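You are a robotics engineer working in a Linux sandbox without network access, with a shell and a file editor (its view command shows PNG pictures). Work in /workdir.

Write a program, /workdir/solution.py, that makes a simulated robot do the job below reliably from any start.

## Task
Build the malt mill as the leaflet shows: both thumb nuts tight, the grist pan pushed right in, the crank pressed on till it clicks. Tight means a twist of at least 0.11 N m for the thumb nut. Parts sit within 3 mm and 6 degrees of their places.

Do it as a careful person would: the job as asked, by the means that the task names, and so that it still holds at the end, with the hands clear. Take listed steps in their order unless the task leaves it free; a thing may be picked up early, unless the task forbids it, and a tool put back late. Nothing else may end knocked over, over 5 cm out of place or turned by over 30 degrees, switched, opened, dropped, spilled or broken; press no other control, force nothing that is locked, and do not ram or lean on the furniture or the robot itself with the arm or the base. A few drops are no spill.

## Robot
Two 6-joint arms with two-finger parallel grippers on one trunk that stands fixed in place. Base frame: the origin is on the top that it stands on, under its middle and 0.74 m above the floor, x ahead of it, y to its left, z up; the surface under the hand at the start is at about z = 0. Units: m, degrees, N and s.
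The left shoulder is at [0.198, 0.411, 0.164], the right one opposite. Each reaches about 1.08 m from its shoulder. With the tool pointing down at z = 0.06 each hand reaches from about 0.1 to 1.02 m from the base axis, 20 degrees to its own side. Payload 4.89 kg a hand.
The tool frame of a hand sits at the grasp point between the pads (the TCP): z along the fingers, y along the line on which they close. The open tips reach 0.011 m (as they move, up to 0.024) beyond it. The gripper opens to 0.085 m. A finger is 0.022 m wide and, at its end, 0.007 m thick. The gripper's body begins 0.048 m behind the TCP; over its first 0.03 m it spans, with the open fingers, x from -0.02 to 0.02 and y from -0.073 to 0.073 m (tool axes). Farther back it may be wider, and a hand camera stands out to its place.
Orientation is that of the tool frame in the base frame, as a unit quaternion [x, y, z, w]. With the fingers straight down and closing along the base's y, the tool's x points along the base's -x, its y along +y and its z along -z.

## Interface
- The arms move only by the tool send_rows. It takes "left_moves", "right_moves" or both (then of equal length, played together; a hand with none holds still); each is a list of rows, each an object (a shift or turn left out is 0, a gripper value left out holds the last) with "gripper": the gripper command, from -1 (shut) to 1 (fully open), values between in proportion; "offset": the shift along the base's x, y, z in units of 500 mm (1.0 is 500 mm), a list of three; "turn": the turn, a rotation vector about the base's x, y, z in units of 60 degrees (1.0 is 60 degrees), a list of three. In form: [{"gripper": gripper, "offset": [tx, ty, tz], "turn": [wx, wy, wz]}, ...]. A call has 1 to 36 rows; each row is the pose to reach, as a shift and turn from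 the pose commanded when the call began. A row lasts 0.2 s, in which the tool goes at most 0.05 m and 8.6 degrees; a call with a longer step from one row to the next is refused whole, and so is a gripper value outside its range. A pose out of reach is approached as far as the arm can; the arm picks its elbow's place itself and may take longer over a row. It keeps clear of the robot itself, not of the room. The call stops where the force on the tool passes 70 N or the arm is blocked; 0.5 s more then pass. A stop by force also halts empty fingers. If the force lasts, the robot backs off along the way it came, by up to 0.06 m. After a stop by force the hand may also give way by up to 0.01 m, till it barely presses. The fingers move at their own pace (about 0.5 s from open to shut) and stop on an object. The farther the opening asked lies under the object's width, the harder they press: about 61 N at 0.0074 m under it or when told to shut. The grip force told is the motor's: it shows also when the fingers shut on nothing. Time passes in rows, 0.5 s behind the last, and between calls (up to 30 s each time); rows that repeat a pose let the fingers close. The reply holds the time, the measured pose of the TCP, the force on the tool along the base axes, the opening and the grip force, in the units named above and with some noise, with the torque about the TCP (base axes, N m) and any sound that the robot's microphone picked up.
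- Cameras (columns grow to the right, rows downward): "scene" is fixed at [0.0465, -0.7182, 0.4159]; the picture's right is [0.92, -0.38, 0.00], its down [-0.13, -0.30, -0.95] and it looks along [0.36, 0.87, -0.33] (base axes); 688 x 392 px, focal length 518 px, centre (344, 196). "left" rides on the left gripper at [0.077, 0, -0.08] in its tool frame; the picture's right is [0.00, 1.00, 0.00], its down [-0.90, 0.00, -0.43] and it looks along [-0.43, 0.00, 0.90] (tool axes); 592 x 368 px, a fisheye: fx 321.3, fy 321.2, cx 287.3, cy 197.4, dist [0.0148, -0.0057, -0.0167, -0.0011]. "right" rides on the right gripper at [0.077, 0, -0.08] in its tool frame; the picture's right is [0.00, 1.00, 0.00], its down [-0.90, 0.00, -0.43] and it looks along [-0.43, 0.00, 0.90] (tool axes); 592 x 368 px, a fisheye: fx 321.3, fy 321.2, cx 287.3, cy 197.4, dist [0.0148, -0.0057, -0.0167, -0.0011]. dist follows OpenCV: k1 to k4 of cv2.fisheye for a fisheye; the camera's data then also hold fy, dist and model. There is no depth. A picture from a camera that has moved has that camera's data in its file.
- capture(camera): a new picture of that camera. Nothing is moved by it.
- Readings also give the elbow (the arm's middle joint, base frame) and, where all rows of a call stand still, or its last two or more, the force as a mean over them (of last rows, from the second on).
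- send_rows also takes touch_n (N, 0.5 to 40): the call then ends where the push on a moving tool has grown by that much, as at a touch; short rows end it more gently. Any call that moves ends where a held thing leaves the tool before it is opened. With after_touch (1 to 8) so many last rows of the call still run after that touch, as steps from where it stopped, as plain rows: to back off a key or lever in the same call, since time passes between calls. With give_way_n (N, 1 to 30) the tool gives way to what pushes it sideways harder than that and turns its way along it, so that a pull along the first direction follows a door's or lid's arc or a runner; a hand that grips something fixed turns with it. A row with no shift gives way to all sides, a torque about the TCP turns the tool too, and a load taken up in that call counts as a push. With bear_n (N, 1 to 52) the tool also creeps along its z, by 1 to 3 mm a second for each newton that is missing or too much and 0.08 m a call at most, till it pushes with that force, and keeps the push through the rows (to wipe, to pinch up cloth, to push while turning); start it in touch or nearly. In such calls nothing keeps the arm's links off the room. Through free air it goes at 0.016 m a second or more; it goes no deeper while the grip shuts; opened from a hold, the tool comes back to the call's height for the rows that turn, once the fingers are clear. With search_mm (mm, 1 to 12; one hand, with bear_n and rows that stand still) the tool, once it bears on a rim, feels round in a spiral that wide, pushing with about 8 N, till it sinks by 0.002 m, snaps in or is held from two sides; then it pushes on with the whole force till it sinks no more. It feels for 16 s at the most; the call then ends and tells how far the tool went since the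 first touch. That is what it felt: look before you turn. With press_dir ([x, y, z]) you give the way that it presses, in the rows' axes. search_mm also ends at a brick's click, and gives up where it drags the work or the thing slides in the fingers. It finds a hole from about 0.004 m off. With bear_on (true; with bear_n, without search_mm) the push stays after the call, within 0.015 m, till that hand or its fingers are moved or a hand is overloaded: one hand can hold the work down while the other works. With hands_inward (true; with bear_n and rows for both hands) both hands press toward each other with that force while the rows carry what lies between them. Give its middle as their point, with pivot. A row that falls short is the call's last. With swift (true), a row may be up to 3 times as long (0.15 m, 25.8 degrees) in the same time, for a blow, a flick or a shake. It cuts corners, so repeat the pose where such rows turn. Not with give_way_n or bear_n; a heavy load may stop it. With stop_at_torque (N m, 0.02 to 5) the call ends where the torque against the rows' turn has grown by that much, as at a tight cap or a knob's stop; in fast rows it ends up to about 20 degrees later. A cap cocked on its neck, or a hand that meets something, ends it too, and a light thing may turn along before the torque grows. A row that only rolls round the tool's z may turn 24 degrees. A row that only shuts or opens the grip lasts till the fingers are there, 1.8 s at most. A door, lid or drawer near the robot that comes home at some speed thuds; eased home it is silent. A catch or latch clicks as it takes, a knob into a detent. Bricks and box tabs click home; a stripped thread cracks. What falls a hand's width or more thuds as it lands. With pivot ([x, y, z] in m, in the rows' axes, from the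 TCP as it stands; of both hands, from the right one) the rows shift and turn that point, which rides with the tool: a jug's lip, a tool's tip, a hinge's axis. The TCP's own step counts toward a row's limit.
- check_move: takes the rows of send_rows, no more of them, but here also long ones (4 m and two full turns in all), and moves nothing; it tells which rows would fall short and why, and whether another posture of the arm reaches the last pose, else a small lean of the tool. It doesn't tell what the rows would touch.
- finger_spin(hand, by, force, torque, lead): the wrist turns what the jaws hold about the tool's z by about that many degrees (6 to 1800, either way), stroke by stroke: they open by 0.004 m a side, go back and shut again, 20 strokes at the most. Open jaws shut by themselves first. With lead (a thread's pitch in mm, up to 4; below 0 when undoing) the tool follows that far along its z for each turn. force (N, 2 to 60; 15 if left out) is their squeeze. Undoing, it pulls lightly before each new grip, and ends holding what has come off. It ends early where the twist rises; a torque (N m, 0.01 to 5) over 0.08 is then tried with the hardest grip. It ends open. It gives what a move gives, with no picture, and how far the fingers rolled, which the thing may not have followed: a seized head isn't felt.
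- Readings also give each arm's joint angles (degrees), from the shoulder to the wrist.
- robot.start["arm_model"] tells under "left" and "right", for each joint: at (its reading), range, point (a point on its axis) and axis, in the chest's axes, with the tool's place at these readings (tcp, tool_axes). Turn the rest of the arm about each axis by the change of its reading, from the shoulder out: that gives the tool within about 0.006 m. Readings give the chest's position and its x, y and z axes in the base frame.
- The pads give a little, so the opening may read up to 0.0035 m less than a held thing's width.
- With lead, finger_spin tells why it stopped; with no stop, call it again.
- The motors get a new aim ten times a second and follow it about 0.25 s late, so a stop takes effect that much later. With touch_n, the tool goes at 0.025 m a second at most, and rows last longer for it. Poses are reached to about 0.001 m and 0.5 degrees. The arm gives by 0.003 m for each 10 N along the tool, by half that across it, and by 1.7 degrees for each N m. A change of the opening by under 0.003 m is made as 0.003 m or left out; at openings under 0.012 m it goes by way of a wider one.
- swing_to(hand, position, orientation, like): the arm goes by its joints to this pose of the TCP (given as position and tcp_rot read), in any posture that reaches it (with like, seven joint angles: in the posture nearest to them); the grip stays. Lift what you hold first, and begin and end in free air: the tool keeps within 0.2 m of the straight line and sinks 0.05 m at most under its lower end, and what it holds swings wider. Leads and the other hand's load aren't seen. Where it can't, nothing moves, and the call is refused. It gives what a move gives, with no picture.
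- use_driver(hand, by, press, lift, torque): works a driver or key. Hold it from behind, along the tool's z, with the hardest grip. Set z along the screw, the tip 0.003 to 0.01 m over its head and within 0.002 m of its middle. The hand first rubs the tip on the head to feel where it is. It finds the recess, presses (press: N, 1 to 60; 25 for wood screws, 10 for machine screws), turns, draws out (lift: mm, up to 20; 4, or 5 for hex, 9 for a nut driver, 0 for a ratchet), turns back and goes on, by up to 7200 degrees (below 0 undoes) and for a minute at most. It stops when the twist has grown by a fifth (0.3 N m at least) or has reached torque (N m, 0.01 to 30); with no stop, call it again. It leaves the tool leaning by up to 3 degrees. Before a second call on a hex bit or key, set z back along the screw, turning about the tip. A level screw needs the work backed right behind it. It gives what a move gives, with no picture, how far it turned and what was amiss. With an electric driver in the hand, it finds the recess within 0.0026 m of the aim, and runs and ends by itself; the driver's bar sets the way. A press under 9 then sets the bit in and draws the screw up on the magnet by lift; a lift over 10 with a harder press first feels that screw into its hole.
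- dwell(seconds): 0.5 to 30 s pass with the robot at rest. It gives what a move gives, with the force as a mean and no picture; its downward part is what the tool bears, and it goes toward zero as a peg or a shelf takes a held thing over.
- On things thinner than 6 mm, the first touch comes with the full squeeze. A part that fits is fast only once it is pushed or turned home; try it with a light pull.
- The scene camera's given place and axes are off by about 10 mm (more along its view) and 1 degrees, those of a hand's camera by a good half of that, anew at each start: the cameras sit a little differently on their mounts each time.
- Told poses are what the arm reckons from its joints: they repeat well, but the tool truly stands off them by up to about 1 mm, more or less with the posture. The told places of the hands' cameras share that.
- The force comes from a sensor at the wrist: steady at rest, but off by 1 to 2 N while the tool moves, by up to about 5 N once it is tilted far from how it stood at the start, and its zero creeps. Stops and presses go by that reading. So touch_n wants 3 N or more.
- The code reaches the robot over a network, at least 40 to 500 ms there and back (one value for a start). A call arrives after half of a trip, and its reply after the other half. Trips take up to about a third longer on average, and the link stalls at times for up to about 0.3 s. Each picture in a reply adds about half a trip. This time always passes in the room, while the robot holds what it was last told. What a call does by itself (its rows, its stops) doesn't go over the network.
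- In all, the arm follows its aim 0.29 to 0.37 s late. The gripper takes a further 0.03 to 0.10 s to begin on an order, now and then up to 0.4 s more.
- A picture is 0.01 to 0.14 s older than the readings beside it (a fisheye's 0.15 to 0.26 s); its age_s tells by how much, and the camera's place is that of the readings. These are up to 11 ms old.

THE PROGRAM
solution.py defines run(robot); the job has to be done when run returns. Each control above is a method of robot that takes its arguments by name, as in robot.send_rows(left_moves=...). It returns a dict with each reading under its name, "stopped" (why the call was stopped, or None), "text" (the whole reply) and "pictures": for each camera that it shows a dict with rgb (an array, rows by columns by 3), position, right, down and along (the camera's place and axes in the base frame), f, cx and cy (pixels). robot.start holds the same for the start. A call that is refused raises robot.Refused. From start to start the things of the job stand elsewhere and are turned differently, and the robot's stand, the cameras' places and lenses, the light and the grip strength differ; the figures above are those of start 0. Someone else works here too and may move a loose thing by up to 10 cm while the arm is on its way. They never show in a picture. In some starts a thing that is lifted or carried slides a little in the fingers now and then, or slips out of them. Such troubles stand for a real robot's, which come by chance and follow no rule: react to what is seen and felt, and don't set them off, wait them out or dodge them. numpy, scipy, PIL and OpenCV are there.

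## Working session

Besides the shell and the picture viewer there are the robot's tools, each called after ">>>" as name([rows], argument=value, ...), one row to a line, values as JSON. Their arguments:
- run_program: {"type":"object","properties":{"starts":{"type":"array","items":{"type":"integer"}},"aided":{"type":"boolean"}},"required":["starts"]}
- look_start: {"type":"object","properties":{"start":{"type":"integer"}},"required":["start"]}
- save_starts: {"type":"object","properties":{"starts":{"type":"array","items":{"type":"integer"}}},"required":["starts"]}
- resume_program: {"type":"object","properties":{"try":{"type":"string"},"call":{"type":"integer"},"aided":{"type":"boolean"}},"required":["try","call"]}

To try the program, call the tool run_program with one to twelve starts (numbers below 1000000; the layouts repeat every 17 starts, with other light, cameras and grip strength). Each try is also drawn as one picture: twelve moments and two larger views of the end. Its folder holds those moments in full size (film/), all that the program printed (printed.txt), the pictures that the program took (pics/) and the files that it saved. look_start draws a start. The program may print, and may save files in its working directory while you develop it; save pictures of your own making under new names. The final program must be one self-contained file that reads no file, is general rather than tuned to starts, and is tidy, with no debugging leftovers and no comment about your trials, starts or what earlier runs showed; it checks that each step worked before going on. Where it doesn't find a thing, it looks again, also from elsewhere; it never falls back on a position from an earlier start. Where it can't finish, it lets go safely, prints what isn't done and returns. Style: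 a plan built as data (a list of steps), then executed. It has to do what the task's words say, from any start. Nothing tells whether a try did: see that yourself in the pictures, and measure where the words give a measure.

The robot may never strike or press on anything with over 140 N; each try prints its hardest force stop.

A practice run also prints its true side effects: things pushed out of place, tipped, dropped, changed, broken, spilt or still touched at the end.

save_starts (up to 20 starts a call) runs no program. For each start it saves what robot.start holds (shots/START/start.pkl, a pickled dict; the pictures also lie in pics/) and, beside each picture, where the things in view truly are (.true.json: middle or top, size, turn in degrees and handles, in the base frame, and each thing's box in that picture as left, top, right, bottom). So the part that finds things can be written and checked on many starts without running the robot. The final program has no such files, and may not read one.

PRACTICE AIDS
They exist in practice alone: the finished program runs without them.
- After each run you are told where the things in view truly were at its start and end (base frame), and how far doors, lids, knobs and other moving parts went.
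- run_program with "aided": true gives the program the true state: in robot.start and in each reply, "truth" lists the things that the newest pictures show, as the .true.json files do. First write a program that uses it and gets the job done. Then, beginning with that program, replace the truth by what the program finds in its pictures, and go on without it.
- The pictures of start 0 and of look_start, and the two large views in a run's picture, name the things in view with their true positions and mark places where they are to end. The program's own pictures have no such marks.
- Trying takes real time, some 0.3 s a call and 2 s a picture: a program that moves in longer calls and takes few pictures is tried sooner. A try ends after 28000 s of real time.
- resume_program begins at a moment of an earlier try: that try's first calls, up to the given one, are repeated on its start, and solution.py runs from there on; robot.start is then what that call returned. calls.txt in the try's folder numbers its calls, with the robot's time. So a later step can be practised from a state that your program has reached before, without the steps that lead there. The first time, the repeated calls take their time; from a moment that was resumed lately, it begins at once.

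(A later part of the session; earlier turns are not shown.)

View /workdir/v/a.png

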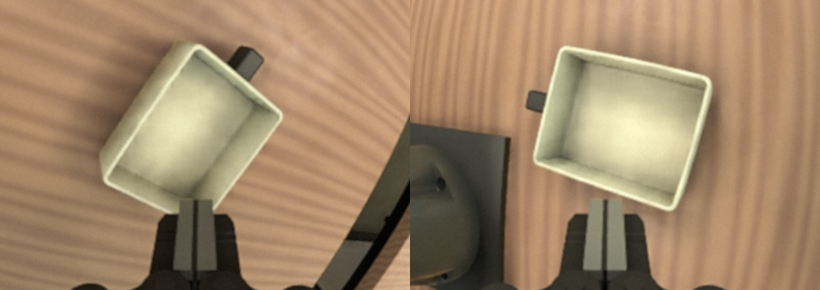

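```bash
cd /workdir && cat src/g_rig.py
```

```text
# ---------------------------------------------------------------- moving the robot

TRAVEL_CLEARANCE = 0.02
PARKINGS = np.array([*((bearing, -15, 100, 85, 90, 0) for bearing in (-55, -100, -150)),
                     *((bearing, -20, 62, 42, 90, 0) for bearing in (-15, 25))], float)
HEADROOM = 0.115  # over the tallest loose part, wherever that may have been moved
TRAVEL_HEIGHTS = (HEADROOM, 0.155, 0.2, 0.25, 0.32, 0.4)
MAST = Body(mast_shape(), np.eye(4), kind="mast")


@dataclass
class Bench:
    """What is known to stand around the robot. Things not yet found may reach up to the unseen height;
    mounted parts are posed in the mill's frame; the area holds the grid's cells that belong to the table;
    the wall behind the table is given by its normal and its distance."""
    table: float = -0.005
    unseen: float = 0.3
    wall: tuple = (X, 0.7)
    area: np.ndarray = None
    frame: Body = None
    mounted: dict = field(default_factory=dict)
    loose: list = field(default_factory=list)
    fixtures: list = field(default_factory=lambda: [MAST])

    def off_wall(self, points):
        return self.wall[1] - points @ self.wall[0]

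    def on_frame(self, part):
        return part.world(part.shape.corners)[:, 2].min() > self.table + 0.012

    def placed(self, part):
        return part.at(self.frame.pose @ part.pose)

    def assembly(self):
        return [self.frame, *map(self.placed, self.mounted.values())] if self.frame else []

    def things(self, *without):
        return [body for body in self.assembly() + self.loose + self.fixtures if body not in without]


def other(hand):
    return HANDS[1 - HANDS.index(hand)]


def load_spheres(load):
    """Spheres of no size all over a load, if there is one."""
    return np.insert(load.feelers, 3, 0, 1) if load else np.zeros((0, 4))


def loaded_hand(gap, load):
    return np.r_[hand_spheres(gap), load_spheres(load)]


def postures_along(stops, degrees):
    return np.vstack([np.linspace(a, b, int(abs(b - a).max() / degrees) + 2) for a, b in zip(stops, stops[1:])])


def detour(stops, through):
    """The shortest way from the first posture to the second by legs between the stops that are free; or None."""
    weighted = stops * [1, 1, 0.7, 0.3, 0.3, 0.15]
    lengths, free = cdist(weighted, weighted) ** 1.2, set()
    lengths[lengths > np.sort(lengths)[:, :16].max(1, keepdims=True)] = 0
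    for _ in range(500):
        before = dijkstra(lengths, directed=False, indices=1, return_predecessors=True)[1]
        path = [0]
        while before[path[-1]] >= 0:
            path.append(before[path[-1]])
        if len(path) == 1:
            break
        for a, b in zip(path, path[1:]):
            if (a, b) not in free and through(stops[[a, b]]) is None:
                lengths[a, b] = lengths[b, a] = 0
                break
            free.add((a, b))
        else:
            return through(stops[path])
    return None


def gripper_row(gap):
    return {} if gap is None else {"gripper": float(np.clip(2 * gap / OPEN - 1, -1, 1))}


class Rig:
    """The robot, and ways between its postures that touch nothing on the bench."""

    def __init__(self, robot, bench):
        self.robot, self.bench, self.state = robot, bench, dict(robot.start)
        self.arms = {hand: Arm(hand, robot.start) for hand in HANDS}
        self.mounts = {hand: Mount(CAMERA.copy()) for hand in HANDS}
        self.camera_offsets = {hand: [] for hand in HANDS}
        self.held = {hand: None for hand in HANDS}
        self.heard = ""
        plate = Shape([box((-101, 101), (-96, 96), (-20, 0))], step=50)
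        self.plates = [Body(plate, shift(arm.base * [1, 1, 0])) for arm in self.arms.values()]
        foot = Shape([lathe(2, [(-15, 76), (230, 76)], sides=12)], step=50)
        self.feet = [Body(foot, plate.pose) for plate in self.plates]
        self.scene_camera = np.r_[robot.start["pictures"]["scene"]["position"], 0.05]
        self.parkings = {hand: PARKINGS[self.off_itself(hand, PARKINGS, beside=PARKINGS) > 0.01] for hand in HANDS}
        self.random = np.random.default_rng(0)

    # -------- readings

    def tool(self, hand):
        pose = shift(self.state[f"{hand}_position"])
        pose[:3, :3] = Rotation.from_quat(self.state[f"{hand}_tcp_rot"]).as_matrix()
        return pose

    def joints(self, hand):
        return np.delete(self.state[f"{hand}_joint angles"], 2)

    def gap(self, hand):
        return float(np.clip(self.state[f"{hand}_finger_gap"], 0, OPEN))

    def force(self, hand):
        return np.array(self.state[f"{hand}_contact_force"])

    # -------- room

    def robot_spheres(self, hand, joints=None):
        centres, radii, tool = self.arms[hand].spheres(self.joints(hand) if joints is None else joints)
        gripper = hand_spheres(self.gap(hand))
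        spheres = np.r_[np.c_[centres[0], radii], np.c_[apply(tool[0], gripper[:, :3]), gripper[:, 3]]]
        load = self.held[hand] if joints is None else None
        return spheres if load is None else np.r_[spheres, [[*apply(tool[0], load.middle), load.radius]]]

    def rise(self, poses, gap=0.0, load=None, height=HEADROOM):
        """How far tool poses have to go up for the gripper and a load to be that high over the table."""
        spheres = loaded_hand(gap, load)
        lowest = (poses[..., 2, :3] @ spheres[:, :3].T - spheres[:, 3]).min(-1) + poses[..., 2, 3]
        return np.maximum(0, self.bench.table + height - lowest)

    def arm_spheres(self, hand, joints, carried):
        """Centres (postures x spheres x 3) and radii of the links' spheres and of those carried in the tool frame."""
        links, radii, tools = self.arms[hand].spheres(joints)
        centres = np.einsum("nij,kj->nki", tools[:, :3, :3], carried[:, :3]) + tools[:, None, :3, 3]
        return np.concatenate([links, centres], 1), np.r_[radii, carried[:, 3]]

    def off_itself(self, hand, joints, load=None, beside=(None,)):
        """About how much farther from itself the robot is than it has to keep.
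        The other arm may stand in the best of the postures beside."""
        carried = np.r_[BULK, load_spheres(load)[:32]]
        centres, radii = self.arm_spheres(hand, joints, carried)
        gaps = [np.full(len(centres), -1.0)]
        for posture in beside:
            tight = gaps[0] < 0.07
            far = self.robot_spheres(other(hand), posture)
            far = np.r_[far[(far[:, 3] > 0.015) | (np.arange(len(far)) % 4 == 0)], [self.scene_camera]]
            nearest = (cdist(centres[tight].reshape(-1, 3), far[:, :3]) - far[:, 3]).min(1, initial=1)
            gaps[0][tight] = np.maximum(gaps[0][tight], (nearest.reshape(-1, len(radii)) - radii).min(1, initial=1))
        for own, limb in ((slice(UPPER), slice(WRIST, None)), (slice(UPPER, WRIST - 2), slice(-len(carried), None))):
            distances = np.linalg.norm(centres[:, limb, None] - centres[:, None, own], axis=3)
            gaps.append((distances - radii[own] - radii[limb, None]).min((1, 2)))
        return np.min(gaps, 0) - 0.009

    def clearance(self, hand, joints, gap=None, load=None, things=None, beside=(None,), fine=1, least=-1.0):
        """The distance (0.05 at most) of the arm, and of a load given in the tool frame, from all else.

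        The fingers' and the load's distance counts fine times over. Postures of NaN, and those that come to
        the least or less, are given as -1."""
        joints = np.atleast_2d(joints)
        result = np.full(len(joints), -1.0)
        rows = np.flatnonzero(~np.isnan(joints).any(1))
        if not len(rows):
            return result
        centres, radii = self.arm_spheres(hand, joints[rows], loaded_hand(self.gap(hand) if gap is None else gap, load))
        index = np.arange(len(radii))
        times = np.where(radii < 0.009, fine, 1)
        bonus = np.select([index < FOOT, index < SHOULDER, radii > 0.045], [1, 0.012, -0.003])  # the first only turn on the spot

        def from_room():
            floor = self.bench.table + self.bench.unseen * (index >= ELBOW)
            return ((np.minimum(centres[..., 2] - floor, self.bench.off_wall(centres)) - radii + bonus) * times).min(1)

        def from_body(body):
            return ((body.clearance(centres, np.broadcast_to(radii, centres.shape[:2])) + bonus) * times).min(1)

        def from_itself():
            return self.off_itself(hand, joints[rows], load, beside)

        bodies = self.bench.things() if things is None else things
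        free = np.full(len(rows), 0.05)
        for test in [from_room, *(partial(from_body, body) for body in bodies), from_itself]:
            free = np.minimum(free, test())
            keep = free > least
            rows, centres, free = rows[keep], centres[keep], free[keep]
            if not len(rows):
                break
        result[rows] = free
        return result

    def route(self, hand, start, goal, gap, load):
        """Postures that lead from start to goal clear of everything, no higher than need be; or None."""
        arm = self.arms[hand]
        ends = arm.tool([start, goal])
        slack = self.clearance(hand, [start, goal], gap, load) - 0.002
        if slack[1] < -0.005:
            return None

        def through(stops, room=TRAVEL_CLEARANCE):
            way = postures_along(stops, 1.5)
            tools = arm.tool(way)
            need = np.minimum(room, np.min(
                [slack[k] + 0.15 * np.linalg.norm(tools[:, :3, 3] - ends[k, :3, 3], axis=1) for k in (0, 1)], 0))
            return way if all((self.clearance(hand, way[part], gap, load, least=need.min()) >= need[part]).all()
                              for part in (slice(0, None, 8), slice(None))) else None

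        def raised(joints, pose, height):
            rise = self.rise(pose, gap, load, height)
            return arm.solve(shift(0, 0, rise) @ pose)[0] if rise > 5 * MM else joints

        def over_the_top():
            for height in TRAVEL_HEIGHTS:
                up, down = raised(start, ends[0], height), raised(goal, ends[1], height)
                yield [start, up, down, goal]
                if load and height <= 0.2 and not np.isnan([up, down]).any():
                    vias = [shift(aside) @ pose for pose in arm.tool(np.linspace(up, down, 4)[1:3])
                            for aside in np.r_[0.08 * COMPASS[::2], 0.16 * COMPASS]]
                    yield from ([start, up, via, down, goal] for via in arm.solve(vias))

        def ways():
            if np.linalg.norm(ends[0, :2, 3] - ends[1, :2, 3]) < 0.035 and apart(*ends)[1] < 15:
                yield through([start, goal], 0.004)
            options = [stops for stops in over_the_top() if not np.isnan(stops).any()]
            if load:
                options = [options[k] for k in np.argsort(self.hazards(hand, options, load))]
            yield from map(through, options)
            for room in (TRAVEL_CLEARANCE, 0.01):
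                stops = self.random_postures(hand, start, goal, gap, load)
                stops = np.vstack([start, goal, stops[self.clearance(hand, stops, gap, load, least=room / 2) > 0]])
                yield detour(stops, partial(through, room=room))

        return next((way for way in ways() if way is not None), None)

    def hazards(self, hand, options, load):
        """How ill a fall of the load would end, summed along each way: worse from high up and near larger things."""
        outlines = [footprint(body) for body in self.bench.things() + self.feet if body.radius > 0.06]
        spots = GRID[::2, ::2] / MM
        inside = np.zeros(spots.shape[:2], np.uint8)
        for outline in outlines:
            cv2.fillConvexPoly(inside, np.int32((outline - spots[0, 0]) * MM / (2 * CELL) + 0.5)[..., ::-1], 1)
        harm = 1 + 6 * np.exp(-cv2.distanceTransform(1 - inside, cv2.DIST_L2, 3) * 2 * CELL / 0.03)
        sums = []
        for stops in options:
            places = self.arms[hand].tool(postures_along(stops, 2)) @ np.r_[load.middle, 1]
            cells = np.clip(np.int32((places[:, :2] - GRID[0, 0]) / (2 * CELL) + 0.5), 0, np.array(harm.shape) - 1)
            sums.append((harm[tuple(cells.T)] * places[:, 2] ** 2)[1:] @ np.linalg.norm(np.diff(places, axis=0), axis=1))
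        return sums

    def random_postures(self, hand, start, goal, gap, load):
        """Postures with the tool somewhere over either end of a way, and others high up between them."""
        arm, uniform = self.arms[hand], self.random.uniform
        over = np.repeat(arm.tool([start, goal]), 30, 0)
        over[:, :3, 3] += uniform((-0.07, -0.07, 0.02), (0.07, 0.07, 0.25), (len(over), 3))
        least, most = np.minimum(start, goal) - 25, np.maximum(start, goal) + 25
        high = uniform((least[0], -35, 25, -30, 90, least[5]), (most[0], 55, 140, 30, 90, most[5]), (400, 6))
        high[:, 3] += high[:, 1] + high[:, 2]
        *_, centre, tools = arm.chain(high)
        sound = (abs(arm.solve(tools) - high).max(1) < 1) & (np.linalg.norm((centre - arm.base)[:, :2], axis=1) > 0.2)
        return np.vstack([arm.solve(over), high[sound & (self.rise(tools, gap, load) == 0)]])

    # -------- controls

    def call(self, control, **arguments):
        try:
            reply = getattr(self.robot, control)(**arguments)
        except self.robot.Refused as refusal:
            raise Setback(f"{control} was refused: {refusal}")
        self.state.update(reply)
        self.heard += str(reply.get("heard") or "")
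        if "left the tool" in str(reply.get("stopped")):
            raise Slip("a part slipped out of the fingers")
        return reply

    def send(self, hand, poses, gap=None, **options):
        twists = [between(self.tool(hand), pose) for pose in poses]
        rows = [{"offset": (twist[:3] / 0.5).tolist(), "turn": (np.degrees(twist[3:]) / 60).tolist(), **gripper_row(gap)}
                for twist in twists]
        return self.call("send_rows", **{f"{hand}_moves": rows}, **options)

    def grip(self, hand, gap):
        self.call("send_rows", **{f"{hand}_moves": [gripper_row(gap)]})

    def follow(self, hand, poses, gap=None, **options):
        """Moves through free air; where anything stops the hand, it goes a few steps back, and that is a setback.

        The arm ignores steps of under a millimetre and lags behind long ones, so the last row is made short."""
        poses = list(poses)
        before = poses[-2] if len(poses) > 1 else self.tool(hand)
        last = apart(before, poses[-1])[0]
        if last > 5 * MM:
            poses.insert(-1, nudge(poses[-1], between(poses[-1], before) * 2.8 * MM / last))
        while poses:
            here = self.tool(hand)
            count = 1
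            while count < min(len(poses), 36) and apart(here, poses[count])[1] < 160:
                count += 1
            batch, poses = poses[:count], poses[count:]
            reply = self.send(hand, batch, gap, **options)
            distance, angle = apart(self.tool(hand), batch[-1])
            lag = 1 if "out of reach" in reply["text"] else 5
            if reply["stopped"] or distance > 2.5 * MM * lag or angle > 1.2 * lag:
                passed = np.linalg.norm((np.array(batch) - self.tool(hand)) * [0.2, 0.2, 0.2, 1], axis=(1, 2)).argmin()
                back = [here, *batch][passed::-1]
                self.send(hand, [*straight(self.tool(hand), back[0], 0.02, 5), *back[1:5]])
                raise Stuck(f"the {hand} arm " + ("met something" if reply["stopped"] else "fell short"))

    def line(self, hand, pose, gap=None, step=0.012, **options):
        self.follow(hand, straight(self.tool(hand), pose, step, 5), gap, **options)

    def feel(self, hand, pose, force):
        """Goes slowly toward a pose, till the push has grown by the force; tells whether it met something."""
        distance = apart(self.tool(hand), pose)[0]
        return bool(self.send(hand, straight(self.tool(hand), pose, max(2.5 * MM, distance / 35)), touch_n=force)["stopped"])

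    def press(self, hand, direction, force, **options):
        return self.send(hand, [self.tool(hand)] * 4, bear_n=force, press_dir=list(direction), **options)

    def ease(self, hand, idle):
        """Gives way till the force on the tool is about the idle one again."""
        for _ in range(6):
            push = self.force(hand) - idle
            if np.linalg.norm(push) < 4:
                return
            self.send(hand, [shift(unit(push) * max(1.2 * MM, 0.17 * MM * np.linalg.norm(push))) @ self.tool(hand)])

    def travel(self, hand, goal, gap=None, **options):
        """Goes to a posture, round whatever stands in the way."""
        start, load = self.joints(hand), self.held[hand]
        way = self.route(hand, start, goal, self.gap(hand) if gap is None else gap, load)
        if way is None:
            raise NoWay(f"no free way for the {hand} arm")
        tools = self.arms[hand].tool(way)
        stride = 0.04 if load is None else 0.022
        pace = [max(distance / stride, angle / 7.5) for distance, angle in map(apart, tools, tools[1:])]
        pace = np.r_[0, np.cumsum(np.maximum(pace, abs(np.diff(way, axis=0)).max(1) / 12) + 1e-9)]
        marks = np.linspace(0, pace[-1], int(pace[-1]) + 2)
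        marks = np.sort(np.r_[marks[1:], 0.35 * marks[1], pace[-1] - 0.35 * marks[1]])
        self.follow(hand, self.arms[hand].tool(np.array([np.interp(marks, pace, q) for q in way.T]).T), gap, **options)

    def parked(self, hand, parkings=PARKINGS):
        return abs(parkings - self.joints(hand)).max(1).min() < 3

    def park(self, hand, parkings=None):
        """Takes an arm to the first of some parkings that it gets to; tells whether it stands in one."""
        parkings = self.parkings[hand] if parkings is None else parkings
        for parking in parkings:
            with suppress(NoWay):
                if not self.parked(hand, parkings):
                    self.travel(hand, parking)
                return True
        return False

    def make_way(self, hand, poses):
        """Parks the other arm where it leaves this hand room for all the tool poses."""
        joints, parkings = self.arms[hand].solve(poses), self.parkings[other(hand)]
        room = np.array([self.clearance(hand, joints, things=[], beside=[parking]).min() for parking in parkings])
        for enough in (room.max() - 0.004, min(0.004, room.max())):
            aside = partial(self.park, other(hand), parkings[room >= enough])
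            if aside() or self.park(hand) and aside():
                return
        raise NoWay(f"the {other(hand)} arm can't make way")

    def reach(self, hand, pose, gap=None, **options):
        goal = self.arms[hand].solve(pose)[0]
        if np.isnan(goal).any():
            raise NoWay(f"the {hand} arm doesn't reach there")
        self.travel(hand, goal, gap, **options)

    def capture(self, hand):
        picture = self.call("capture", camera=hand)["pictures"][hand]
        mount = self.mounts[hand]
        view = View(picture, mount)
        tool = view.told @ inv(CAMERA)
        self.camera_offsets[hand].append((view.told[:3, 3] - self.tool(hand)[:3, 3]) @ tool[:3, :3])
        mount.told[:3, 3] = np.median(self.camera_offsets[hand], 0)
        own = self.robot_spheres(hand, self.joints(hand))
        view.cover(np.r_[own[own[:, 3] > 0.005], self.robot_spheres(other(hand))])
        view.blockers = [(Body(finger_pads(self.gap(hand)), view.tool), 0.3 * MM)]
        return view

    def loads(self):
        return [load.at(self.tool(hand) @ load.pose) for hand, load in self.held.items() if load]
```

```bash
cd /workdir && cat src/i_looking.py; grep -n "stock\|pan" runs/040_start56/trace.txt | grep -v "== grist\|inspected\|SETBACK" | cut -c1-420 | head
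```

```text
# ---------------------------------------------------------------- looking

VANTAGES = np.array([turn(Z, yaw) @ DOWN @ turn(Y, pitch) @ turn(X, roll)
                     for yaw in range(0, 360, 30) for pitch in (-20, 0, 20, 40) for roll in (-20, 0, 20)])
FIRST_SPOTS = [(0.45, 0.42), (0.15, 0.2), (0.3, -0.03), (0.5, 0.05)]
CLOSE_SPOTS = [(0.25, 0.56), (0.48, 0.48), (0.3, 0.33), (0.1, 0.2), (0.28, 0.08), (0.5, 0.16)]
OUTER_SPOTS = [(-0.02, 0.17), (0.3, -0.03), (0.66, 0.1), (0.66, 0.42), (0.45, 0.7), (0.1, 0.66), (0.35, 0.35)]
CALIBRATION_VIEWS = [(0.34, 0), (0.17, 55), (0.16, 0), (0.3, 42), (0.17, 55), (0.16, 42), (0.17, 0)]


def half_turned(body):
    return [body.at(body.pose @ way) for way in HALF_TURN]


class Lookout:
    """Takes the hand cameras to where they see well, and keeps the bench up to date."""

    def __init__(self, rig):
        self.rig, self.bench = rig, rig.bench
        self.doubted = set()

    def look_at(self, target, distance, hands=HANDS, slant=0, unlike=(), subjects=()):
        """A list with one view of the target, about that slanted and unlike the given views; empty if none is free."""
        rig, cameras = self.rig, VANTAGES @ CAMERA
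        sights = unit(cameras[:, :3, :3] @ [0, -0.1, 1])
        tools = VANTAGES.copy()
        tools[:, :3, 3] = target - distance * sights - cameras[:, :3, 3]
        rise = rig.rise(tools, height=max(HEADROOM, self.bench.unseen + 0.025))
        tools[:, :3, 3] += sights * (rise / sights[:, 2])[:, None]
        eyes = tools[:, :3, 3] + cameras[:, :3, 3]
        cost = abs(np.degrees(np.arccos(-sights[:, 2])) - slant) / 12 + tilt(tools) / 40
        for body in self.bench.things(*subjects):
            cost += 6 * body.hides(eyes, target, 0.008)
        for view in unlike:
            likeness = np.einsum("nij,ij->n", cameras[:, :3, :3], view.pose[:3, :3]) - 3
            cost += 2 * np.exp(likeness / 0.8) + np.exp(-(np.linalg.norm(eyes - view.eye, axis=1) / (0.5 * distance)) ** 2)
        options = []
        for hand in hands:
            joints = rig.arms[hand].solve(tools)
            free = rig.clearance(hand, joints, beside=rig.parkings[other(hand)], least=0.02)
            for k in np.flatnonzero(free > 0):
                spheres = np.r_[rig.robot_spheres(hand, joints[k])[:WRIST], rig.robot_spheres(other(hand))[:SHOULDER]]
                offsets = spheres[:, :3] - target
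                along = np.clip(-offsets @ sights[k], 0, distance)
                hidden = (np.linalg.norm(offsets + along[:, None] * sights[k], axis=1) < spheres[:, 3] + 0.01).any()
                options.append((cost[k] + 6 * hidden - 20 * free[k] + abs(joints[k] - rig.joints(hand)).max() / 120
                                + (not rig.parked(other(hand))) + max(0, -4 * rig.arms[hand].side * target[1]), hand, k))
        best = [[option for option in sorted(options) if option[1] == hand][:3] for hand in hands]
        for _, hand, k in sorted(sum(best, [])):
            with suppress(NoWay):
                rig.make_way(hand, tools[k])
                rig.reach(hand, tools[k])
                return [rig.capture(hand)]
        return []

    def look_round(self, target, distances, slant=25, **choice):
        views = []
        for distance in distances:
            views += self.look_at(target, distance, slant=slant, unlike=views, **choice)
        return views

    def sweep(self, spots, distance, slant=0):
        """Views of spots on each hand's side of the table."""
        return [view for hand, arm in self.rig.arms.items() for x, y in spots
                for view in self.look_at(np.array([x, y * arm.side, self.bench.table]), distance, [hand], slant)]

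    # -------- the first look

    def survey(self):
        """Finds the frame and the tall things from high up, calibrates the cameras, then finds the parts."""
        rig, bench = self.rig, self.bench
        for hand in HANDS:
            if rig.tool(hand)[2, 3] < bench.unseen + 0.06:
                rig.line(hand, shift(0, 0, bench.unseen + 0.07 - rig.tool(hand)[2, 3]) @ rig.tool(hand))
        views, tall = [], {}
        for slant in (0, 20, 10):
            views += self.sweep(FIRST_SPOTS, 0.47 + 0.002 * slant, slant)
            for mount in rig.mounts.values():
                mount.learn_backdrops([view for view in views if view.mount is mount])
            chart = Chart(views, bench.table, [MAST])
            self.map_table(chart)
            tall = {body.kind: body for body in chart.find({"frame": 1, "leaflet": 1, "hopper": 1}, 1.0, bench.area, True)}
            note("tall", [(kind, show(body.pose), body.scale) for kind, body in tall.items()], "wall", bench.wall)
            if "frame" in tall and "leaflet" in tall:
                break
        if "frame" not in tall:
            raise Setback("the mill frame wasn't found")
        bench.unseen = 0.045 if "hopper" in tall else 0.11
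        bench.frame, bench.fixtures = tall.pop("frame"), [MAST, *tall.values()]
        self.calibrate_cameras()
        near = self.sweep(CLOSE_SPOTS, 0.33)
        views += near
        chart = Chart(views, bench.table, [MAST])
        self.map_table(chart)
        bench.fixtures = [MAST]
        if "leaflet" in tall:
            leaflet = tall["leaflet"].at(self.on_table(tall["leaflet"].pose))
            leaflet = fit(leaflet, chart.best_views(leaflet, 5), play(shift(leaflet.middle), (25, 25, 0), (0, 0, 4), 0.06))
            bench.fixtures.append(leaflet)
            bench.area &= ~cells_under(leaflet.at(leaflet.pose @ shift(0, 0.03, 0)), 0.025)
        self.take_stock(views)
        if self.missing():
            self.take_stock(views + self.sweep(CLOSE_SPOTS, 0.28, 25))
        bench.unseen = 0.0
        rollers = [part for part in bench.loose if "roller" in part.kind and part.middle[2] > bench.table + 0.018]
        if rollers:
            middle = np.mean([roller.pose[:3, 3] for roller in rollers], 0)
            bench.fixtures.append(Body(CRADLE, shift(middle - rollers[0].pose[:3, 3]) @ rollers[0].pose, bench.frame.scale, "cradle"))

    def on_table(self, pose):
        return shift(0, 0, self.bench.table - pose[2, 3]) @ pose

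    def map_table(self, chart):
        bare = chart.bare_table()
        outline = cv2.convexHull(np.argwhere(bare)[:, ::-1].astype(np.int32))
        self.bench.area = cv2.erode(cv2.fillConvexPoly(np.zeros(bare.shape, np.uint8), outline, 1), np.ones((9, 9))) > 0
        normals = np.array([turn(Z, angle)[:3, 0] for angle in range(-20, 21)])
        inner, outer = np.percentile(GRID[bare] @ normals[:, :2].T, (94, 99.5), 0)
        straightest = np.argmin(outer - inner)
        self.bench.wall = normals[straightest], outer[straightest]

    def calibrate_cameras(self):
        """Calibrates each hand's camera on the frame, with more views till both agree on where it stands."""
        bench, views = self.bench, {hand: [] for hand in HANDS}
        for _ in range(3):
            frames = []
            for hand, own in views.items():
                for distance, slant in CALIBRATION_VIEWS:
                    own += self.look_at(bench.frame.world([0, 0, 0.08]), distance, [hand], slant, own, [bench.frame])
                self.rig.mounts[hand].error = np.eye(4)
                frames.append(max(half_turned(calibrate(bench.frame, own)), key=lambda body: support(body, own)))
                note("calibrated", hand, [tilt(view.tool).round() for view in own], show(frames[-1].pose), frames[-1].scale, show(own[0].mount.error), [support(b, own) for b in half_turned(frames[-1])])
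            both = sum(views.values(), [])
            bench.frame = max(frames, key=lambda body: support(body, both))
            if apart(frames[0].pose, frames[1].pose)[0] < 2.5 * MM and min(map(support, frames, views.values())) > 0.33:
                bench.table = np.mean([frame.pose[2, 3] for frame in frames])
                bench.frame.pose, bench.frame.scale = self.on_table(bench.frame.pose), np.mean([frame.scale for frame in frames])
                return
        raise Setback("the cameras couldn't be calibrated on the frame")

    # -------- loose parts

    def missing(self):
        bench = self.bench
        kinds = [part.kind for part in [*bench.loose, *bench.mounted.values(), *filter(None, self.rig.held.values())]]
        return {kind: count - kinds.count(kind) for kind, count in COUNTS.items() if count > kinds.count(kind)}

    def take_stock(self, views):
        """Forgets the parts that the views show to be gone, and looks in them for all that are missing."""
        bench = self.bench
        bench.loose = [part for part in bench.loose if not gone(part, views, bench.things(part))]
        bench.loose += Chart(views, bench.table, bench.things()).find(self.missing(), bench.frame.scale, bench.area)
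        note("stock", [(part.kind, (part.middle * 1e3).round().tolist()) for part in bench.loose], "missing", self.missing())

    def take_sure_stock(self, views):
        """Takes stock, and adds close views of what is newly found, till they bear all of it out."""
        bench = self.bench
        for _ in range(4):
            known = list(bench.loose)
            self.take_stock(views)
            closer = {part: self.look_at(part.middle, 0.18 + part.radius, slant=25, subjects=[part])
                      for part in bench.loose if part not in known}
            views += sum(closer.values(), [])
            false = [part for part, close in closer.items() if gone(part, close, bench.things(part))]
            bench.loose = [part for part in bench.loose if part not in false]
            if not false:
                return

    def look_for(self, kind, place):
        """Looks for a missing part, first around a place and then all over the table.
        The hands keep so high that they would clear a large one even on top of the mill."""
        bench, radius = self.bench, SHAPES[kind].radius
        place, views = np.r_[place[:2], bench.table], []
        if radius > 0.05:
            bench.unseen = max(body.feelers[:, 2].max() for body in bench.assembly()) - bench.table + radius
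        try:
            for looks in (lambda: self.look_round(place, (0.3, 0.3, 0.3), 20), lambda: self.sweep(CLOSE_SPOTS, 0.33),
                          lambda: self.sweep(OUTER_SPOTS, 0.3, 25)):
                views += looks()
                for search_in in (self.take_sure_stock, partial(self.search_seat, kind), partial(self.hunt, kind, place)):
                    search_in(views)
                    if kind not in self.missing():
                        return
        finally:
            bench.unseen = 0.0

    def search_seat(self, kind, views):
        """Looks whether a part of that kind lies loose in or on an empty seat for one."""
        bench = self.bench
        parts = [bench.placed(at_seat(step, bench.frame.scale)) for step in PLAN if step.kind == kind and step.name not in bench.mounted]
        close = self.look_round(parts[0].middle, (0.2, 0.2), 35, subjects=[bench.frame])
        views += close
        seen, share = max((self.seated(part, close) for part in parts), key=lambda found: found[1])
        if share > 1.4 * least_support(kind):
            bench.loose.append(seen)

    def hunt(self, kind, place, views):
        """Looks for a part that leans or lies on something, and makes sure of it from close by."""
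        bench = self.bench
        hunt = Hunt(Chart(views, bench.table, bench.things()), kind, bench.frame.scale)
        for part in hunt.find(hunt.spots(bench.area, place)):
            views += self.look_round(part.middle, [0.17 + part.radius] * 2, 30, subjects=[part])
            bench.loose += Hunt(Chart(views, bench.table, bench.things()), kind, part.scale).find([part.middle])

    def review(self, views, *without):
        """Makes sure that nobody has moved the parts that the views show; each is doubted only once a step."""
        for part in [self.bench.frame, *self.bench.loose]:
            if part not in self.doubted.union(without) and gone(part, views, self.bench.things(part) + self.rig.loads()):
                self.doubted.add(part)
                raise Doubt(part)

    def inspect(self, part):
        """Makes sure from close by how a loose part lies; a part that isn't there is forgotten."""
        bench, others = self.bench, self.bench.things(part)
        views = self.look_round(part.middle, [0.16 + part.radius] * 2, subjects=[part])
        views = views or self.look_round(part.middle, (0.3, 0.36), subjects=[part])
        if not views:
            return
        guesses = [part] if bench.on_frame(part) else half_turned(part)
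        options = [fit(guess, views, flat_play(part, 5, 10), others) for guess in guesses]
        shares = [evidence(option, views, others) for option in options]
        if not bench.on_frame(part) and (part.pose[2, 2] < 0.9 or max(shares) < 0.4):
            chart = Chart(views, bench.table, others)
            near = bench.area & (np.linalg.norm(GRID - part.middle[:2], axis=2) < part.radius + 0.015)
            for rest in RESTS:
                for share, body in chart.candidates(rest, part.scale, near) if rest.kind == part.kind else ():
                    options.append(body)
                    shares.append(0.97 * share)
        best = options[np.argmax(shares)]
        if max(shares) < 1.3 * least_support(part.kind):
            views += self.look_at(part.middle, 0.18 + part.radius, slant=35, unlike=views, subjects=[part])
            for body in Hunt(Chart(views, bench.table, others), part.kind, part.scale).find([part.middle]):
                if merit(body, views, others) > 1.5 * merit(best, views, others) + 15:
                    best, shares = body, [evidence(body, views, others)]
        note("inspected", part.kind, show(best.pose), "moved", apart(part.pose, best.pose), np.array(shares), fill(best, views))
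        if max(shares) < least_support(part.kind) or fill(best, views) < 0.2:
            bench.loose.remove(part)
            raise Lost(f"the {part.kind} isn't where it was seen", part.kind, part.middle)
        part.pose = best.pose
        self.review(views, part)

    # -------- the frame and what is mounted on it

    def track_frame(self, views, held=()):
        """Fits the frame anew if the views show enough of it."""
        bench = self.bench
        frame, others = bench.frame.at(self.on_table(bench.frame.pose)), bench.things(bench.frame) + list(held)
        if tally(frame, views, others)[1] < 60:
            return
        tight = play(shift(frame.middle), (1, 1, 0.5), (0, 0, 1))
        best = refine(frame, views, tight, others)
        for reach in (2.5, 12):
            if reach < 5 or support(best, views, others) < 0.4:
                moved = refine(search(frame, views, flat_play(frame, reach, reach / 2), others), views, tight, others)
                best = moved if support(moved, views, others) > 1.1 * support(best, views, others) else best
        note("frame", show(inv(bench.frame.pose) @ best.pose), support(best, views, others))
        if support(best, views, others) < 0.25:
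            raise Doubt(bench.frame)
        bench.frame.pose = best.pose

    def find_frame(self):
        bench, views = self.bench, []
        for distance in (0.38, 0.45):
            views += self.look_round(bench.frame.middle, [distance] * 3, 15, subjects=[bench.frame])
            chart = Chart(views, bench.table, bench.fixtures)
            found = [body for frame in chart.find({"frame": 1}, bench.frame.scale, bench.area) for body in half_turned(frame)]
            if found:
                bench.frame.pose = min(found, key=lambda body: apart(body.pose, bench.frame.pose)[1]).pose
                self.track_frame(views)
                return
        raise Setback("the mill frame wasn't found again")

    def seated(self, part, views):
        """A mounted part as the views show it, and its support; it counts as off its seat only if that fits clearly better."""
        others = [body for body in self.bench.things() if apart(body.pose, part.pose)[0] > MM or body.kind != part.kind]
        spin = 0 if "roller" in part.kind else 1
        best = refine(part, views, play(part.pose, (0.5, 0.5, 0.3), (0.5 * spin, 0.5, 0.5)), others)
        astray = fit(part, views, play(shift(part.middle), (5, 5, 10), (10, 10, 10)), others)
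        shares = [support(body, views, others) for body in (best, astray)]
        note("seated", part.kind, len(views), show(inv(part.pose) @ best.pose), show(inv(part.pose) @ astray.pose), np.array(shares))
        return (astray, shares[1]) if shares[1] > 1.3 * shares[0] else (best, shares[0])
136:   # candidate pan 0 0 [366.0, -49.0, 13.0] 0.075 0.5460000038146973
137:   # candidate pan 0 0 [379.0, -65.0, 13.0] 0.079 0.5
138:   # candidate pan 0 0 [380.0, -54.0, 13.0] 0.037 0.3160000145435333
139:   # candidate pan 0 0 [256.0, 540.0, 13.0] 0.361 0.9549999833106995
140:   # candidate pan 0 0 [278.0, 536.0, 13.0] 0.33 0.949999988079071
141:   # candidate pan 0 0 [278.0, 536.0, 13.0] 0.33 0.9509999752044678
142:   # candidate pan 0 0 [377.0, -60.0, 13.0] 0.058 0.3880000114440918
143:   # candidate pan 0 0 [416.0, -65.0, 13.0] 0.027 0.07500000298023224
144:   # candidate pan 0 0 [389.0, -77.0, 13.0] 0.07 0.4050000011920929
145:   # candidate pan 0 0 [277.0, 537.0, 13.0] 0.311 0.9520000219345093
```

```bash
cd /workdir && cat src/h_finding.py src/h_strays.py; sed -n '/^def support/,/^def fill/p;/^def fill/,/^def [a-z_]*(/p' src/d_vision.py | head -60
```

```text
# ---------------------------------------------------------------- finding things on the table

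CELL = 0.003
LEVELS = np.array([4, 10, 19, 29, 42, 62, 85]) * MM
GRID = np.dstack(np.meshgrid(np.arange(-0.15, 0.9, CELL), np.arange(-0.84, 0.84, CELL), indexing="ij"))


def least_support(kind):
    """The rollers are so shiny that few of their edges show."""
    return 0.15 if "roller" in kind else 0.25


def evidence(body, views, others):
    return support(body, views, others) * (0.5 + fill(body, views)) / 1.5


def gone(body, views, others):
    """Whether views that should show a body well don't bear it out."""
    found, total = tally(body, views, others)
    least = 0.6 * least_support(body.kind)
    if total < 45 or found > 2 * least * total:
        return False
    body = fit(body, views, flat_play(body, 3, 3), others)
    return support(body, views, others) < least or fill(body, views) < 0.15


def within(area, point):
    return area[tuple(np.clip(((point[:2] - GRID[0, 0]) / CELL).round().astype(int), 0, np.array(area.shape) - 1))]


def footprint(body):
    """The body's outline on the table, in millimetres."""
    return cv2.convexHull((body.world(body.shape.corners)[:, :2] / MM).astype(np.float32))


def overlap(a, b):
    """Whether two bodies claim the same part of the table."""
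    small, large = sorted((footprint(a), footprint(b)), key=cv2.contourArea)
    spots = (small.mean(0) + small[:, 0]) / 2
    return np.mean([cv2.pointPolygonTest(large, spot.tolist(), False) > 0 for spot in spots]) > 0.6


def cells_under(body, margin):
    """Which cells of the grid lie under a body or within the margin of it."""
    cells = np.zeros(GRID.shape[:2], np.uint8)
    outline = ((footprint(body) * MM - GRID[0, 0]) / CELL)[..., ::-1].round().astype(np.int32)
    cv2.fillConvexPoly(cells, outline, 1)
    return cv2.polylines(cells, [outline], True, 1, round(2 * margin / CELL)) > 0


@cache
def stencil(rest):
    """Spots (x, y, level) that a part covers as seen from anywhere above, and spots around it that it doesn't."""
    body, random = rest.body((0, 0, 0), 0, 1.0), np.random.default_rng(0)
    corners = body.world(body.shape.corners)
    margin = 0.011 + 0.1 * body.radius
    spots = random.uniform(corners.min(0)[:2] - margin, corners.max(0)[:2] + margin, (2500, 2))
    level = random.choice(np.flatnonzero(LEVELS < corners[:, 2].max()), len(spots))
    points = np.c_[spots, LEVELS[level]]
    sights = [Z] + [apply(turn(Z, bearing), [0.6, 0, 1]) for bearing in range(0, 360, 60)]
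    covered = sum(body.hides(points - sight * points[:, 2:], 2 * sight, 0) for sight in sights)
    spots = np.c_[spots, level]
    return spots[covered == len(sights)][:60], spots[covered <= 1][:60]


class Chart:
    """For spots at some levels above the table: how much they stand out from it, over all views that show them."""

    def __init__(self, views, table, known=()):
        self.views, self.table, self.known = views, table, list(known)
        odd, seen = np.zeros((2, len(LEVELS), *GRID.shape[:2]), np.float32)
        for view in views:
            unhidden = view.unhidden(known)
            maps = np.dstack([view.oddness * unhidden, unhidden])
            for level, height in enumerate(LEVELS):
                points = np.dstack([GRID[::2, ::2], np.full(GRID[::2, ::2].shape[:2], table + height)])
                nearness = (0.3 / np.linalg.norm(points - view.eye, axis=2)) ** 2
                fields = cv2.pyrUp(np.dstack([view.project(points), nearness]).astype(np.float32))
                fields = fields[:GRID.shape[0], :GRID.shape[1]]
                found = cv2.remap(maps, fields[..., 0], fields[..., 1], cv2.INTER_LINEAR)
                odd[level] += found[..., 0] * np.minimum(fields[..., 2], 1)
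                seen[level] += found[..., 1] * np.minimum(fields[..., 2], 1)
        self.odd = (odd + 0.01) / (seen + 0.03)
        self.seen = seen[0] > 0.15

    def bare_table(self):
        """The largest patch of cells that show nothing but the table."""
        bare = cv2.morphologyEx(((self.odd[0] < 0.3) & self.seen).astype(np.uint8), cv2.MORPH_OPEN, np.ones((5, 5)))
        _, labels, sizes, _ = cv2.connectedComponentsWithStats(bare)
        return labels == 1 + sizes[1:, cv2.CC_STAT_AREA].argmax()

    def matches(self, rest, scale, area):
        """The best places for a part lying in that way: for each, the bodies that fit there about equally well."""
        inside, outside = stencil(rest)
        radius = SHAPES[rest.kind].radius
        anchor = inside[np.linalg.norm(inside[:, :2] - inside[:, :2].mean(0), axis=1).argmin()]
        spots = np.r_[inside, outside]
        weights = np.r_[np.full(len(inside), 1 / len(inside)), np.full(len(outside), -1 / len(outside))]
        stride = 1 + (radius > 0.07) + (radius > 0.2)
        cells = np.argwhere(((self.odd[int(anchor[2])] > 0.5) & area)[::stride, ::stride]) * stride
        if not len(cells):
            return
        step = np.clip(np.degrees(0.008 / radius), 4, 22.5)
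        yaws = np.linspace(0, rest.period, int(np.ceil(rest.period / step)), endpoint=False)
        border = int(2 * radius / CELL) + 10
        odd = np.pad(self.odd, ((0, 0), (border, border), (border, border)), constant_values=0.5)
        base = np.ravel_multi_index((0, *(cells + border).T), odd.shape)
        scores = np.zeros((len(yaws), len(cells)))
        for k, yaw in enumerate(yaws):
            offsets = ((spots[:, :2] - anchor[:2]) @ turn(Z, yaw)[:2, :2].T * scale / CELL).round()
            offsets = (spots[:, 2] * odd[0].size + offsets @ [odd.shape[2], 1]).astype(int)
            scores[k] = odd.ravel()[base[:, None] + offsets] @ weights
        for _ in range(4 if radius > 0.04 else 10):
            best = scores.max()
            if best < 0.28:
                return
            near = np.flatnonzero(np.linalg.norm(cells - cells[scores.max(0).argmax()], axis=1) * CELL < min(0.8 * radius, 0.04))
            by_yaw, where = scores[:, near].max(1), near[scores[:, near].argmax(1)]
            peak = (by_yaw >= np.maximum(np.roll(by_yaw, 1), np.roll(by_yaw, -1))) | (radius < 0.025)
            places = [np.r_[GRID[tuple(cells[cell])] - turn(Z, yaw)[:2, :2] @ anchor[:2] * scale, self.table]
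                      for cell, yaw in zip(where, yaws)]
            yield [rest.body(places[k], yaws[k], scale) for k in np.flatnonzero(peak & (by_yaw > best - 0.17))], step
            scores[:, near] = 0

    def rims(self, rest, scale, area):
        """Like matches, for a round part on the foot plates, by its edges alone."""
        found = []
        for place in GRID[::8, ::8][(area & self.seen & (off_plate(GRID) < 0.02))[::8, ::8]]:
            body = rest.body(np.r_[place, self.table], 0, scale)
            views = self.best_views(body, 3)
            body = search(body, views, flat_play(body, 13, 0), self.known, 800)
            found.append((support(body, views, self.known), body))
        return [([body], 0) for share, body in sorted(found, key=lambda option: -option[0])[:4] if share > 0.25]

    def best_views(self, body, count):
        def worth(view):
            points = body.world(body.shape.points[::len(body.shape.points) // 40 + 1])
            shown = view.shows(points)
            for other in self.known:
                shown &= ~other.hides(points, view.eye, 0)
            return shown.mean() ** 2 / max(np.linalg.norm(body.middle - view.eye), 0.2)

        worths = np.array([worth(view) for view in self.views])
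        return [self.views[k] for k in np.argsort(-worths)[:count] if worths[k] > 0.3 * worths.max() > 0]

    def candidates(self, rest, scale, area, rough=False, thorough=True):
        """Bodies lying in that way, each with its evidence."""
        rims = self.rims(rest, scale, area) if thorough and rest.period == 1 and not rest.flips else []
        for bodies, step in [*self.matches(rest, scale, area), *rims]:
            views = self.best_views(bodies[0], 1 if rough else 3)
            slack = 2 + 8 * rough + 0.12 * bodies[0].radius / MM

            def freedom(body):
                return play(shift(body.middle), (slack, slack, 0), (0, 0, (9 + 0.3 * step) * (rest.period > 1)), 0.06 * rough)

            if len(bodies) > 3:
                bodies = [search(body, views[:1], freedom(body), self.known, 400) for body in bodies]
                bodies = sorted(bodies, key=lambda body: -support(body, views, self.known))[:3]
            for body in bodies:
                body = search(body, views, freedom(body), self.known, int(300 * slack))
                body = fit(body, views, 0.3 * freedom(body), self.known)
                share = evidence(body, views, self.known)
                note("candidate", rest.kind, rest.about_x, rest.about_y, (body.middle * 1e3).round(), share, fill(body, views))
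                if rough or fill(body, views) > 0.3 and within(area, body.middle):
                    yield share, body

    def find(self, wanted, scale, area, rough=False):
        """Up to so many bodies of each kind: first all that are beyond doubt, then the likeliest for the rest."""
        found = []
        for flips, sure in ((0, True), (2, True), (2, False)):
            for kind, count in wanted.items():
                missing = count - sum(body.kind == kind for body in found)
                rests = [rest for rest in RESTS if rest.kind == kind and rest.flips <= flips and missing]
                options = [(share * 0.85 ** (rest.flips + 3 * rest.rare), share, body)
                           for rest in rests for share, body in self.candidates(rest, scale, area, rough, not sure)]
                for _, share, body in sorted(options, key=lambda option: -option[0]):
                    enough = least_support(kind) * (1.45 if sure else 0.88)
                    if missing and share > enough and not any(overlap(body, other) for other in self.known):
                        found.append(body)
                        self.known.append(body)
                        missing, area = missing - 1, area & ~cells_under(body, 0.0045)
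        return found


# ---------------------------------------------------------------- finding a part that lies in no usual way

SPIRAL = np.arange(260) + 0.5
UPRIGHTS = Rotation.from_euler("zy", np.c_[SPIRAL * np.pi * (3 - 5 ** 0.5), np.arccos(1 - 2 * SPIRAL / len(SPIRAL))]).as_matrix()
ATTITUDES = np.vstack([turn(Z, yaw)[:3, :3] @ UPRIGHTS for yaw in range(0, 360, 12)])
REACH, LEEWAY = 11, 6  # in tenths of the part's radius: how far its edges lie from its middle, and that from the spot tried


@cache
def sketches(shape):
    """For a look from above on the shape in each of the uprights: the numbers of some edge points that show."""
    shown = [shape.seen_from(shape.middle + 0.28 * upright[2], 300) for upright in UPRIGHTS]
    return np.array([index[np.linspace(0, len(index) - 1, 60).astype(int)] for index in shown])


def merit(body, views, others):
    """How many more of the body's edge points the views bear out than chance would."""
    found, total = tally(body, views, others)
    return found - 0.7 * least_support(body.kind) * total


def levelled(body):
    """A round part turned about its axis till its y lies level; any other as it is."""
    axis = {"idle roller": X, "drive roller": X, "thumb nut": Z}.get(body.kind, 0 * X)
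    return body.at(min((body.pose @ turn(axis, angle) for angle in range(0, 360, 2)), key=lambda pose: abs(pose[2, 1]) - pose[2, 2]))


class Hunt:
    """A search for a part in any pose, on or against other things, by the edges that nothing known accounts for."""

    def __init__(self, chart, kind, scale):
        self.chart, self.part = chart, Body(SHAPES[kind], np.eye(4), scale, kind)
        self.tenth = self.part.radius / 10
        self.unexplained = {view: self.unexplained_in(view) for view in chart.views}

    def unexplained_in(self, view):
        known, drawn = self.chart.known, np.zeros(view.image.shape[:2], np.uint8)
        for body in known:
            outline = Outline(body, view, [other for other in known if other is not body])
            half = 0.7 * body.shape.step * MM * body.shape.along[outline.index] @ body.pose[:3, :3].T
            strokes = view.project(np.stack([outline.points - half, outline.points + half], 1))
            cv2.polylines(drawn, list(strokes.round().astype(np.int32)), False, 1, 3)
        plain = view.unhidden([body for body in known if body.kind in ("leaflet", "mast")])
        dull = view.unhidden([body for body in known if body.kind in ("idle roller", "drive roller", "cradle")])
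        return (1 - drawn) * plain * (0.35 + 0.65 * dull) * cv2.dilate(view.oddness, np.ones((5, 5)))

    def spots(self, area, place):
        """Of the spots at which the part would rest on something, those with most such edges, rather near a place."""
        chart, radius = self.chart, self.part.radius
        stride = round(4 * self.tenth / CELL)
        ground = GRID[::stride, ::stride][area[::stride, ::stride]]
        spots = np.vstack([np.insert(ground, 2, chart.table + z, 1) for z in np.arange(0.4 * radius, 0.13 + radius, stride * CELL)])
        gaps = np.min([body.clearance(spots, np.full(len(spots), 0.8 * radius)) for body in chart.known], 0)
        spots = spots[(gaps > -0.7 * radius) & ((gaps < 0) | (spots[:, 2] < chart.table + 0.9 * radius))]
        edges, seen = np.zeros((2, len(spots)))
        for view, unexplained in self.unexplained.items():
            sums = cv2.integral(view.ridges[1].max(0) * unexplained)
            shown = view.shows(spots)
            for body in chart.known:
                shown[shown] = ~body.hides(spots[shown], view.eye, 0)
            size = 0.7 * radius * view.focal[0] / np.linalg.norm(spots[shown] - view.eye, axis=1)
            (u0, v0), (u1, v1) = (np.clip(view.project(spots[shown]).T + side * size, 0, np.c_[sums.shape[::-1]].T - 1).astype(int)
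                                  for side in (-1, 1))
            edges[shown] += np.sqrt(abs(sums[v1, u1] - sums[v0, u1] - sums[v1, u0] + sums[v0, u0]) / size)
            seen[shown] += 1
        scores = edges / (seen + 1) * (1 + 0.4 * np.exp(-((spots - place)[:, :2] ** 2).sum(1) / 0.15 ** 2))
        for _ in range(4 if radius > 0.05 else 10):
            spot = spots[scores.argmax()]
            note("spot", (spot * 1e3).round(), scores.max())
            scores[np.linalg.norm(spots - spot, axis=1) < 0.85 * radius] = 0
            yield spot

    def votes(self, view, spot, moves):
        """How well the view bears out the part in each attitude, with its middle at each of the moves from the spot."""
        shape, middle = self.part.shape, view.project(spot)
        cell = self.tenth * view.focal[0] / np.linalg.norm(spot - view.eye)
        index = sketches(shape)[(unit(view.eye - spot) @ ATTITUDES @ UPRIGHTS[:, 2].T).argmax(1)]
        points = spot + (shape.points[index] - shape.middle) * self.part.scale @ ATTITUDES.transpose(0, 2, 1)
        pixels = view.project(points)
        along = view.project(points + 1e-4 * shape.along[index] @ ATTITUDES.transpose(0, 2, 1)) - pixels
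        direction = (np.arctan2(-along[..., 0], along[..., 1]) * DIRECTIONS / np.pi).round().astype(int) % DIRECTIONS
        u, v = np.moveaxis(((pixels - middle) / cell).round().clip(-REACH, REACH).astype(int) + REACH, -1, 0)
        to_picture = np.c_[cell * np.eye(2), middle - (REACH + LEEWAY) * cell]
        maps = np.array([cv2.warpAffine(cv2.GaussianBlur(cv2.dilate(ridges * self.unexplained[view], np.ones((int(cell) | 1,) * 2)), (0, 0), cell / 2),
                                        to_picture, (2 * (REACH + LEEWAY) + 1,) * 2, flags=cv2.WARP_INVERSE_MAP) for ridges in view.ridges[1]])
        du, dv = ((view.project(spot + moves) - middle) / cell).round().clip(-LEEWAY, LEEWAY).astype(int).T + LEEWAY
        windows = np.lib.stride_tricks.sliding_window_view(maps - 0.7 * maps.mean(0), (2 * LEEWAY + 1,) * 2, (1, 2)).copy()
        return sum(windows[point] for point in zip(direction.T, v.T, u.T))[:, dv, du]

    def hovering(self, body):
        """How far a body stays off the table and all known things; below zero where it sinks into them."""
        points = body.world(body.shape.points)
        return min(points[:, 2].min() - self.chart.table,
                   *(other.clearance(points, np.zeros(len(points))).min() for other in self.chart.known))

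    def near(self, spot):
        """The part as it lies around a spot, and how much speaks for that; None if it doesn't lie there."""
        part, known = self.part, self.chart.known
        views = self.chart.best_views(part.at(shift(spot - part.middle)), 5)
        moves = box(*[range(-LEEWAY, LEEWAY + 1)] * 3)
        moves = moves[np.linalg.norm(moves, axis=1) < LEEWAY] * self.tenth
        votes = sum((self.votes(view, spot, moves) for view in views), np.zeros((len(ATTITUDES), 1), np.float32))
        best, bodies = votes.max(1), []
        for _ in range(40):
            k = best.argmax()
            best[(ATTITUDES * ATTITUDES[k]).sum((1, 2)) > 2.87] = -np.inf
            pose = shift(spot + moves[votes[k].argmax()])
            pose[:3, :3] = ATTITUDES[k]
            bodies.append(part.at(pose @ shift(-part.middle)))
        for slack, count in ((1.3, 16), (0.6, 5), (0.3, 3), (0.2, 1)):
            bodies = [body for body in bodies if abs(self.hovering(body)) < 0.003 + 1.2 * slack * self.tenth][:count]
            bodies = sorted((fit(body, views, slack * play(shift(body.middle), [self.tenth / MM] * 3, [7] * 3), known)
                             for body in bodies), key=lambda body: -merit(body, views, known))
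        for body in bodies:
            shown = sum(len(Outline(body, view, known).index) > 0.1 * len(part.shape.points) for view in views)
            note("hunted", show(body.pose), evidence(body, views, known), merit(body, views, known), shown, self.hovering(body) * 1e3)
            if shown > 1 and evidence(body, views, known) > 1.15 * least_support(part.kind):
                return merit(body, views, known), levelled(body)
        return None

    def find(self, spots):
        """A list with the part as it lies at the likeliest of the spots; empty if it lies at none."""
        found = sorted(filter(None, map(self.near, spots)), key=lambda option: -option[0])
        return [body for _, body in found[:1]]
def support(body, views, others=()):
    """The share (0 to 1) of the body's edges that the views bear out."""
    found, total = tally(body, views, others)
    return found / (total + 10)


def fill(body, views):
def fill(body, views):
    """How much the least striking pieces of the body stand out from the backdrop, from 0 to 1.
    The nuts are as dark as the foot plates, so nothing can be told of them there."""
    if body.kind == "thumb nut" and off_plate(body.middle) < 0.02:
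        return 0.5
    pieces = []
    for core in body.shape.cores:
        points, values = body.world(core), []
        for view in views:
            u, v = view.project(points[view.shows(points)]).round().astype(int).T
            values += list(view.oddness[v, u])
        pieces.append(np.mean(values) if values else 1.0)
    return sorted(pieces)[len(pieces) // 5]


def fit(body, views, twists, others=()):
```

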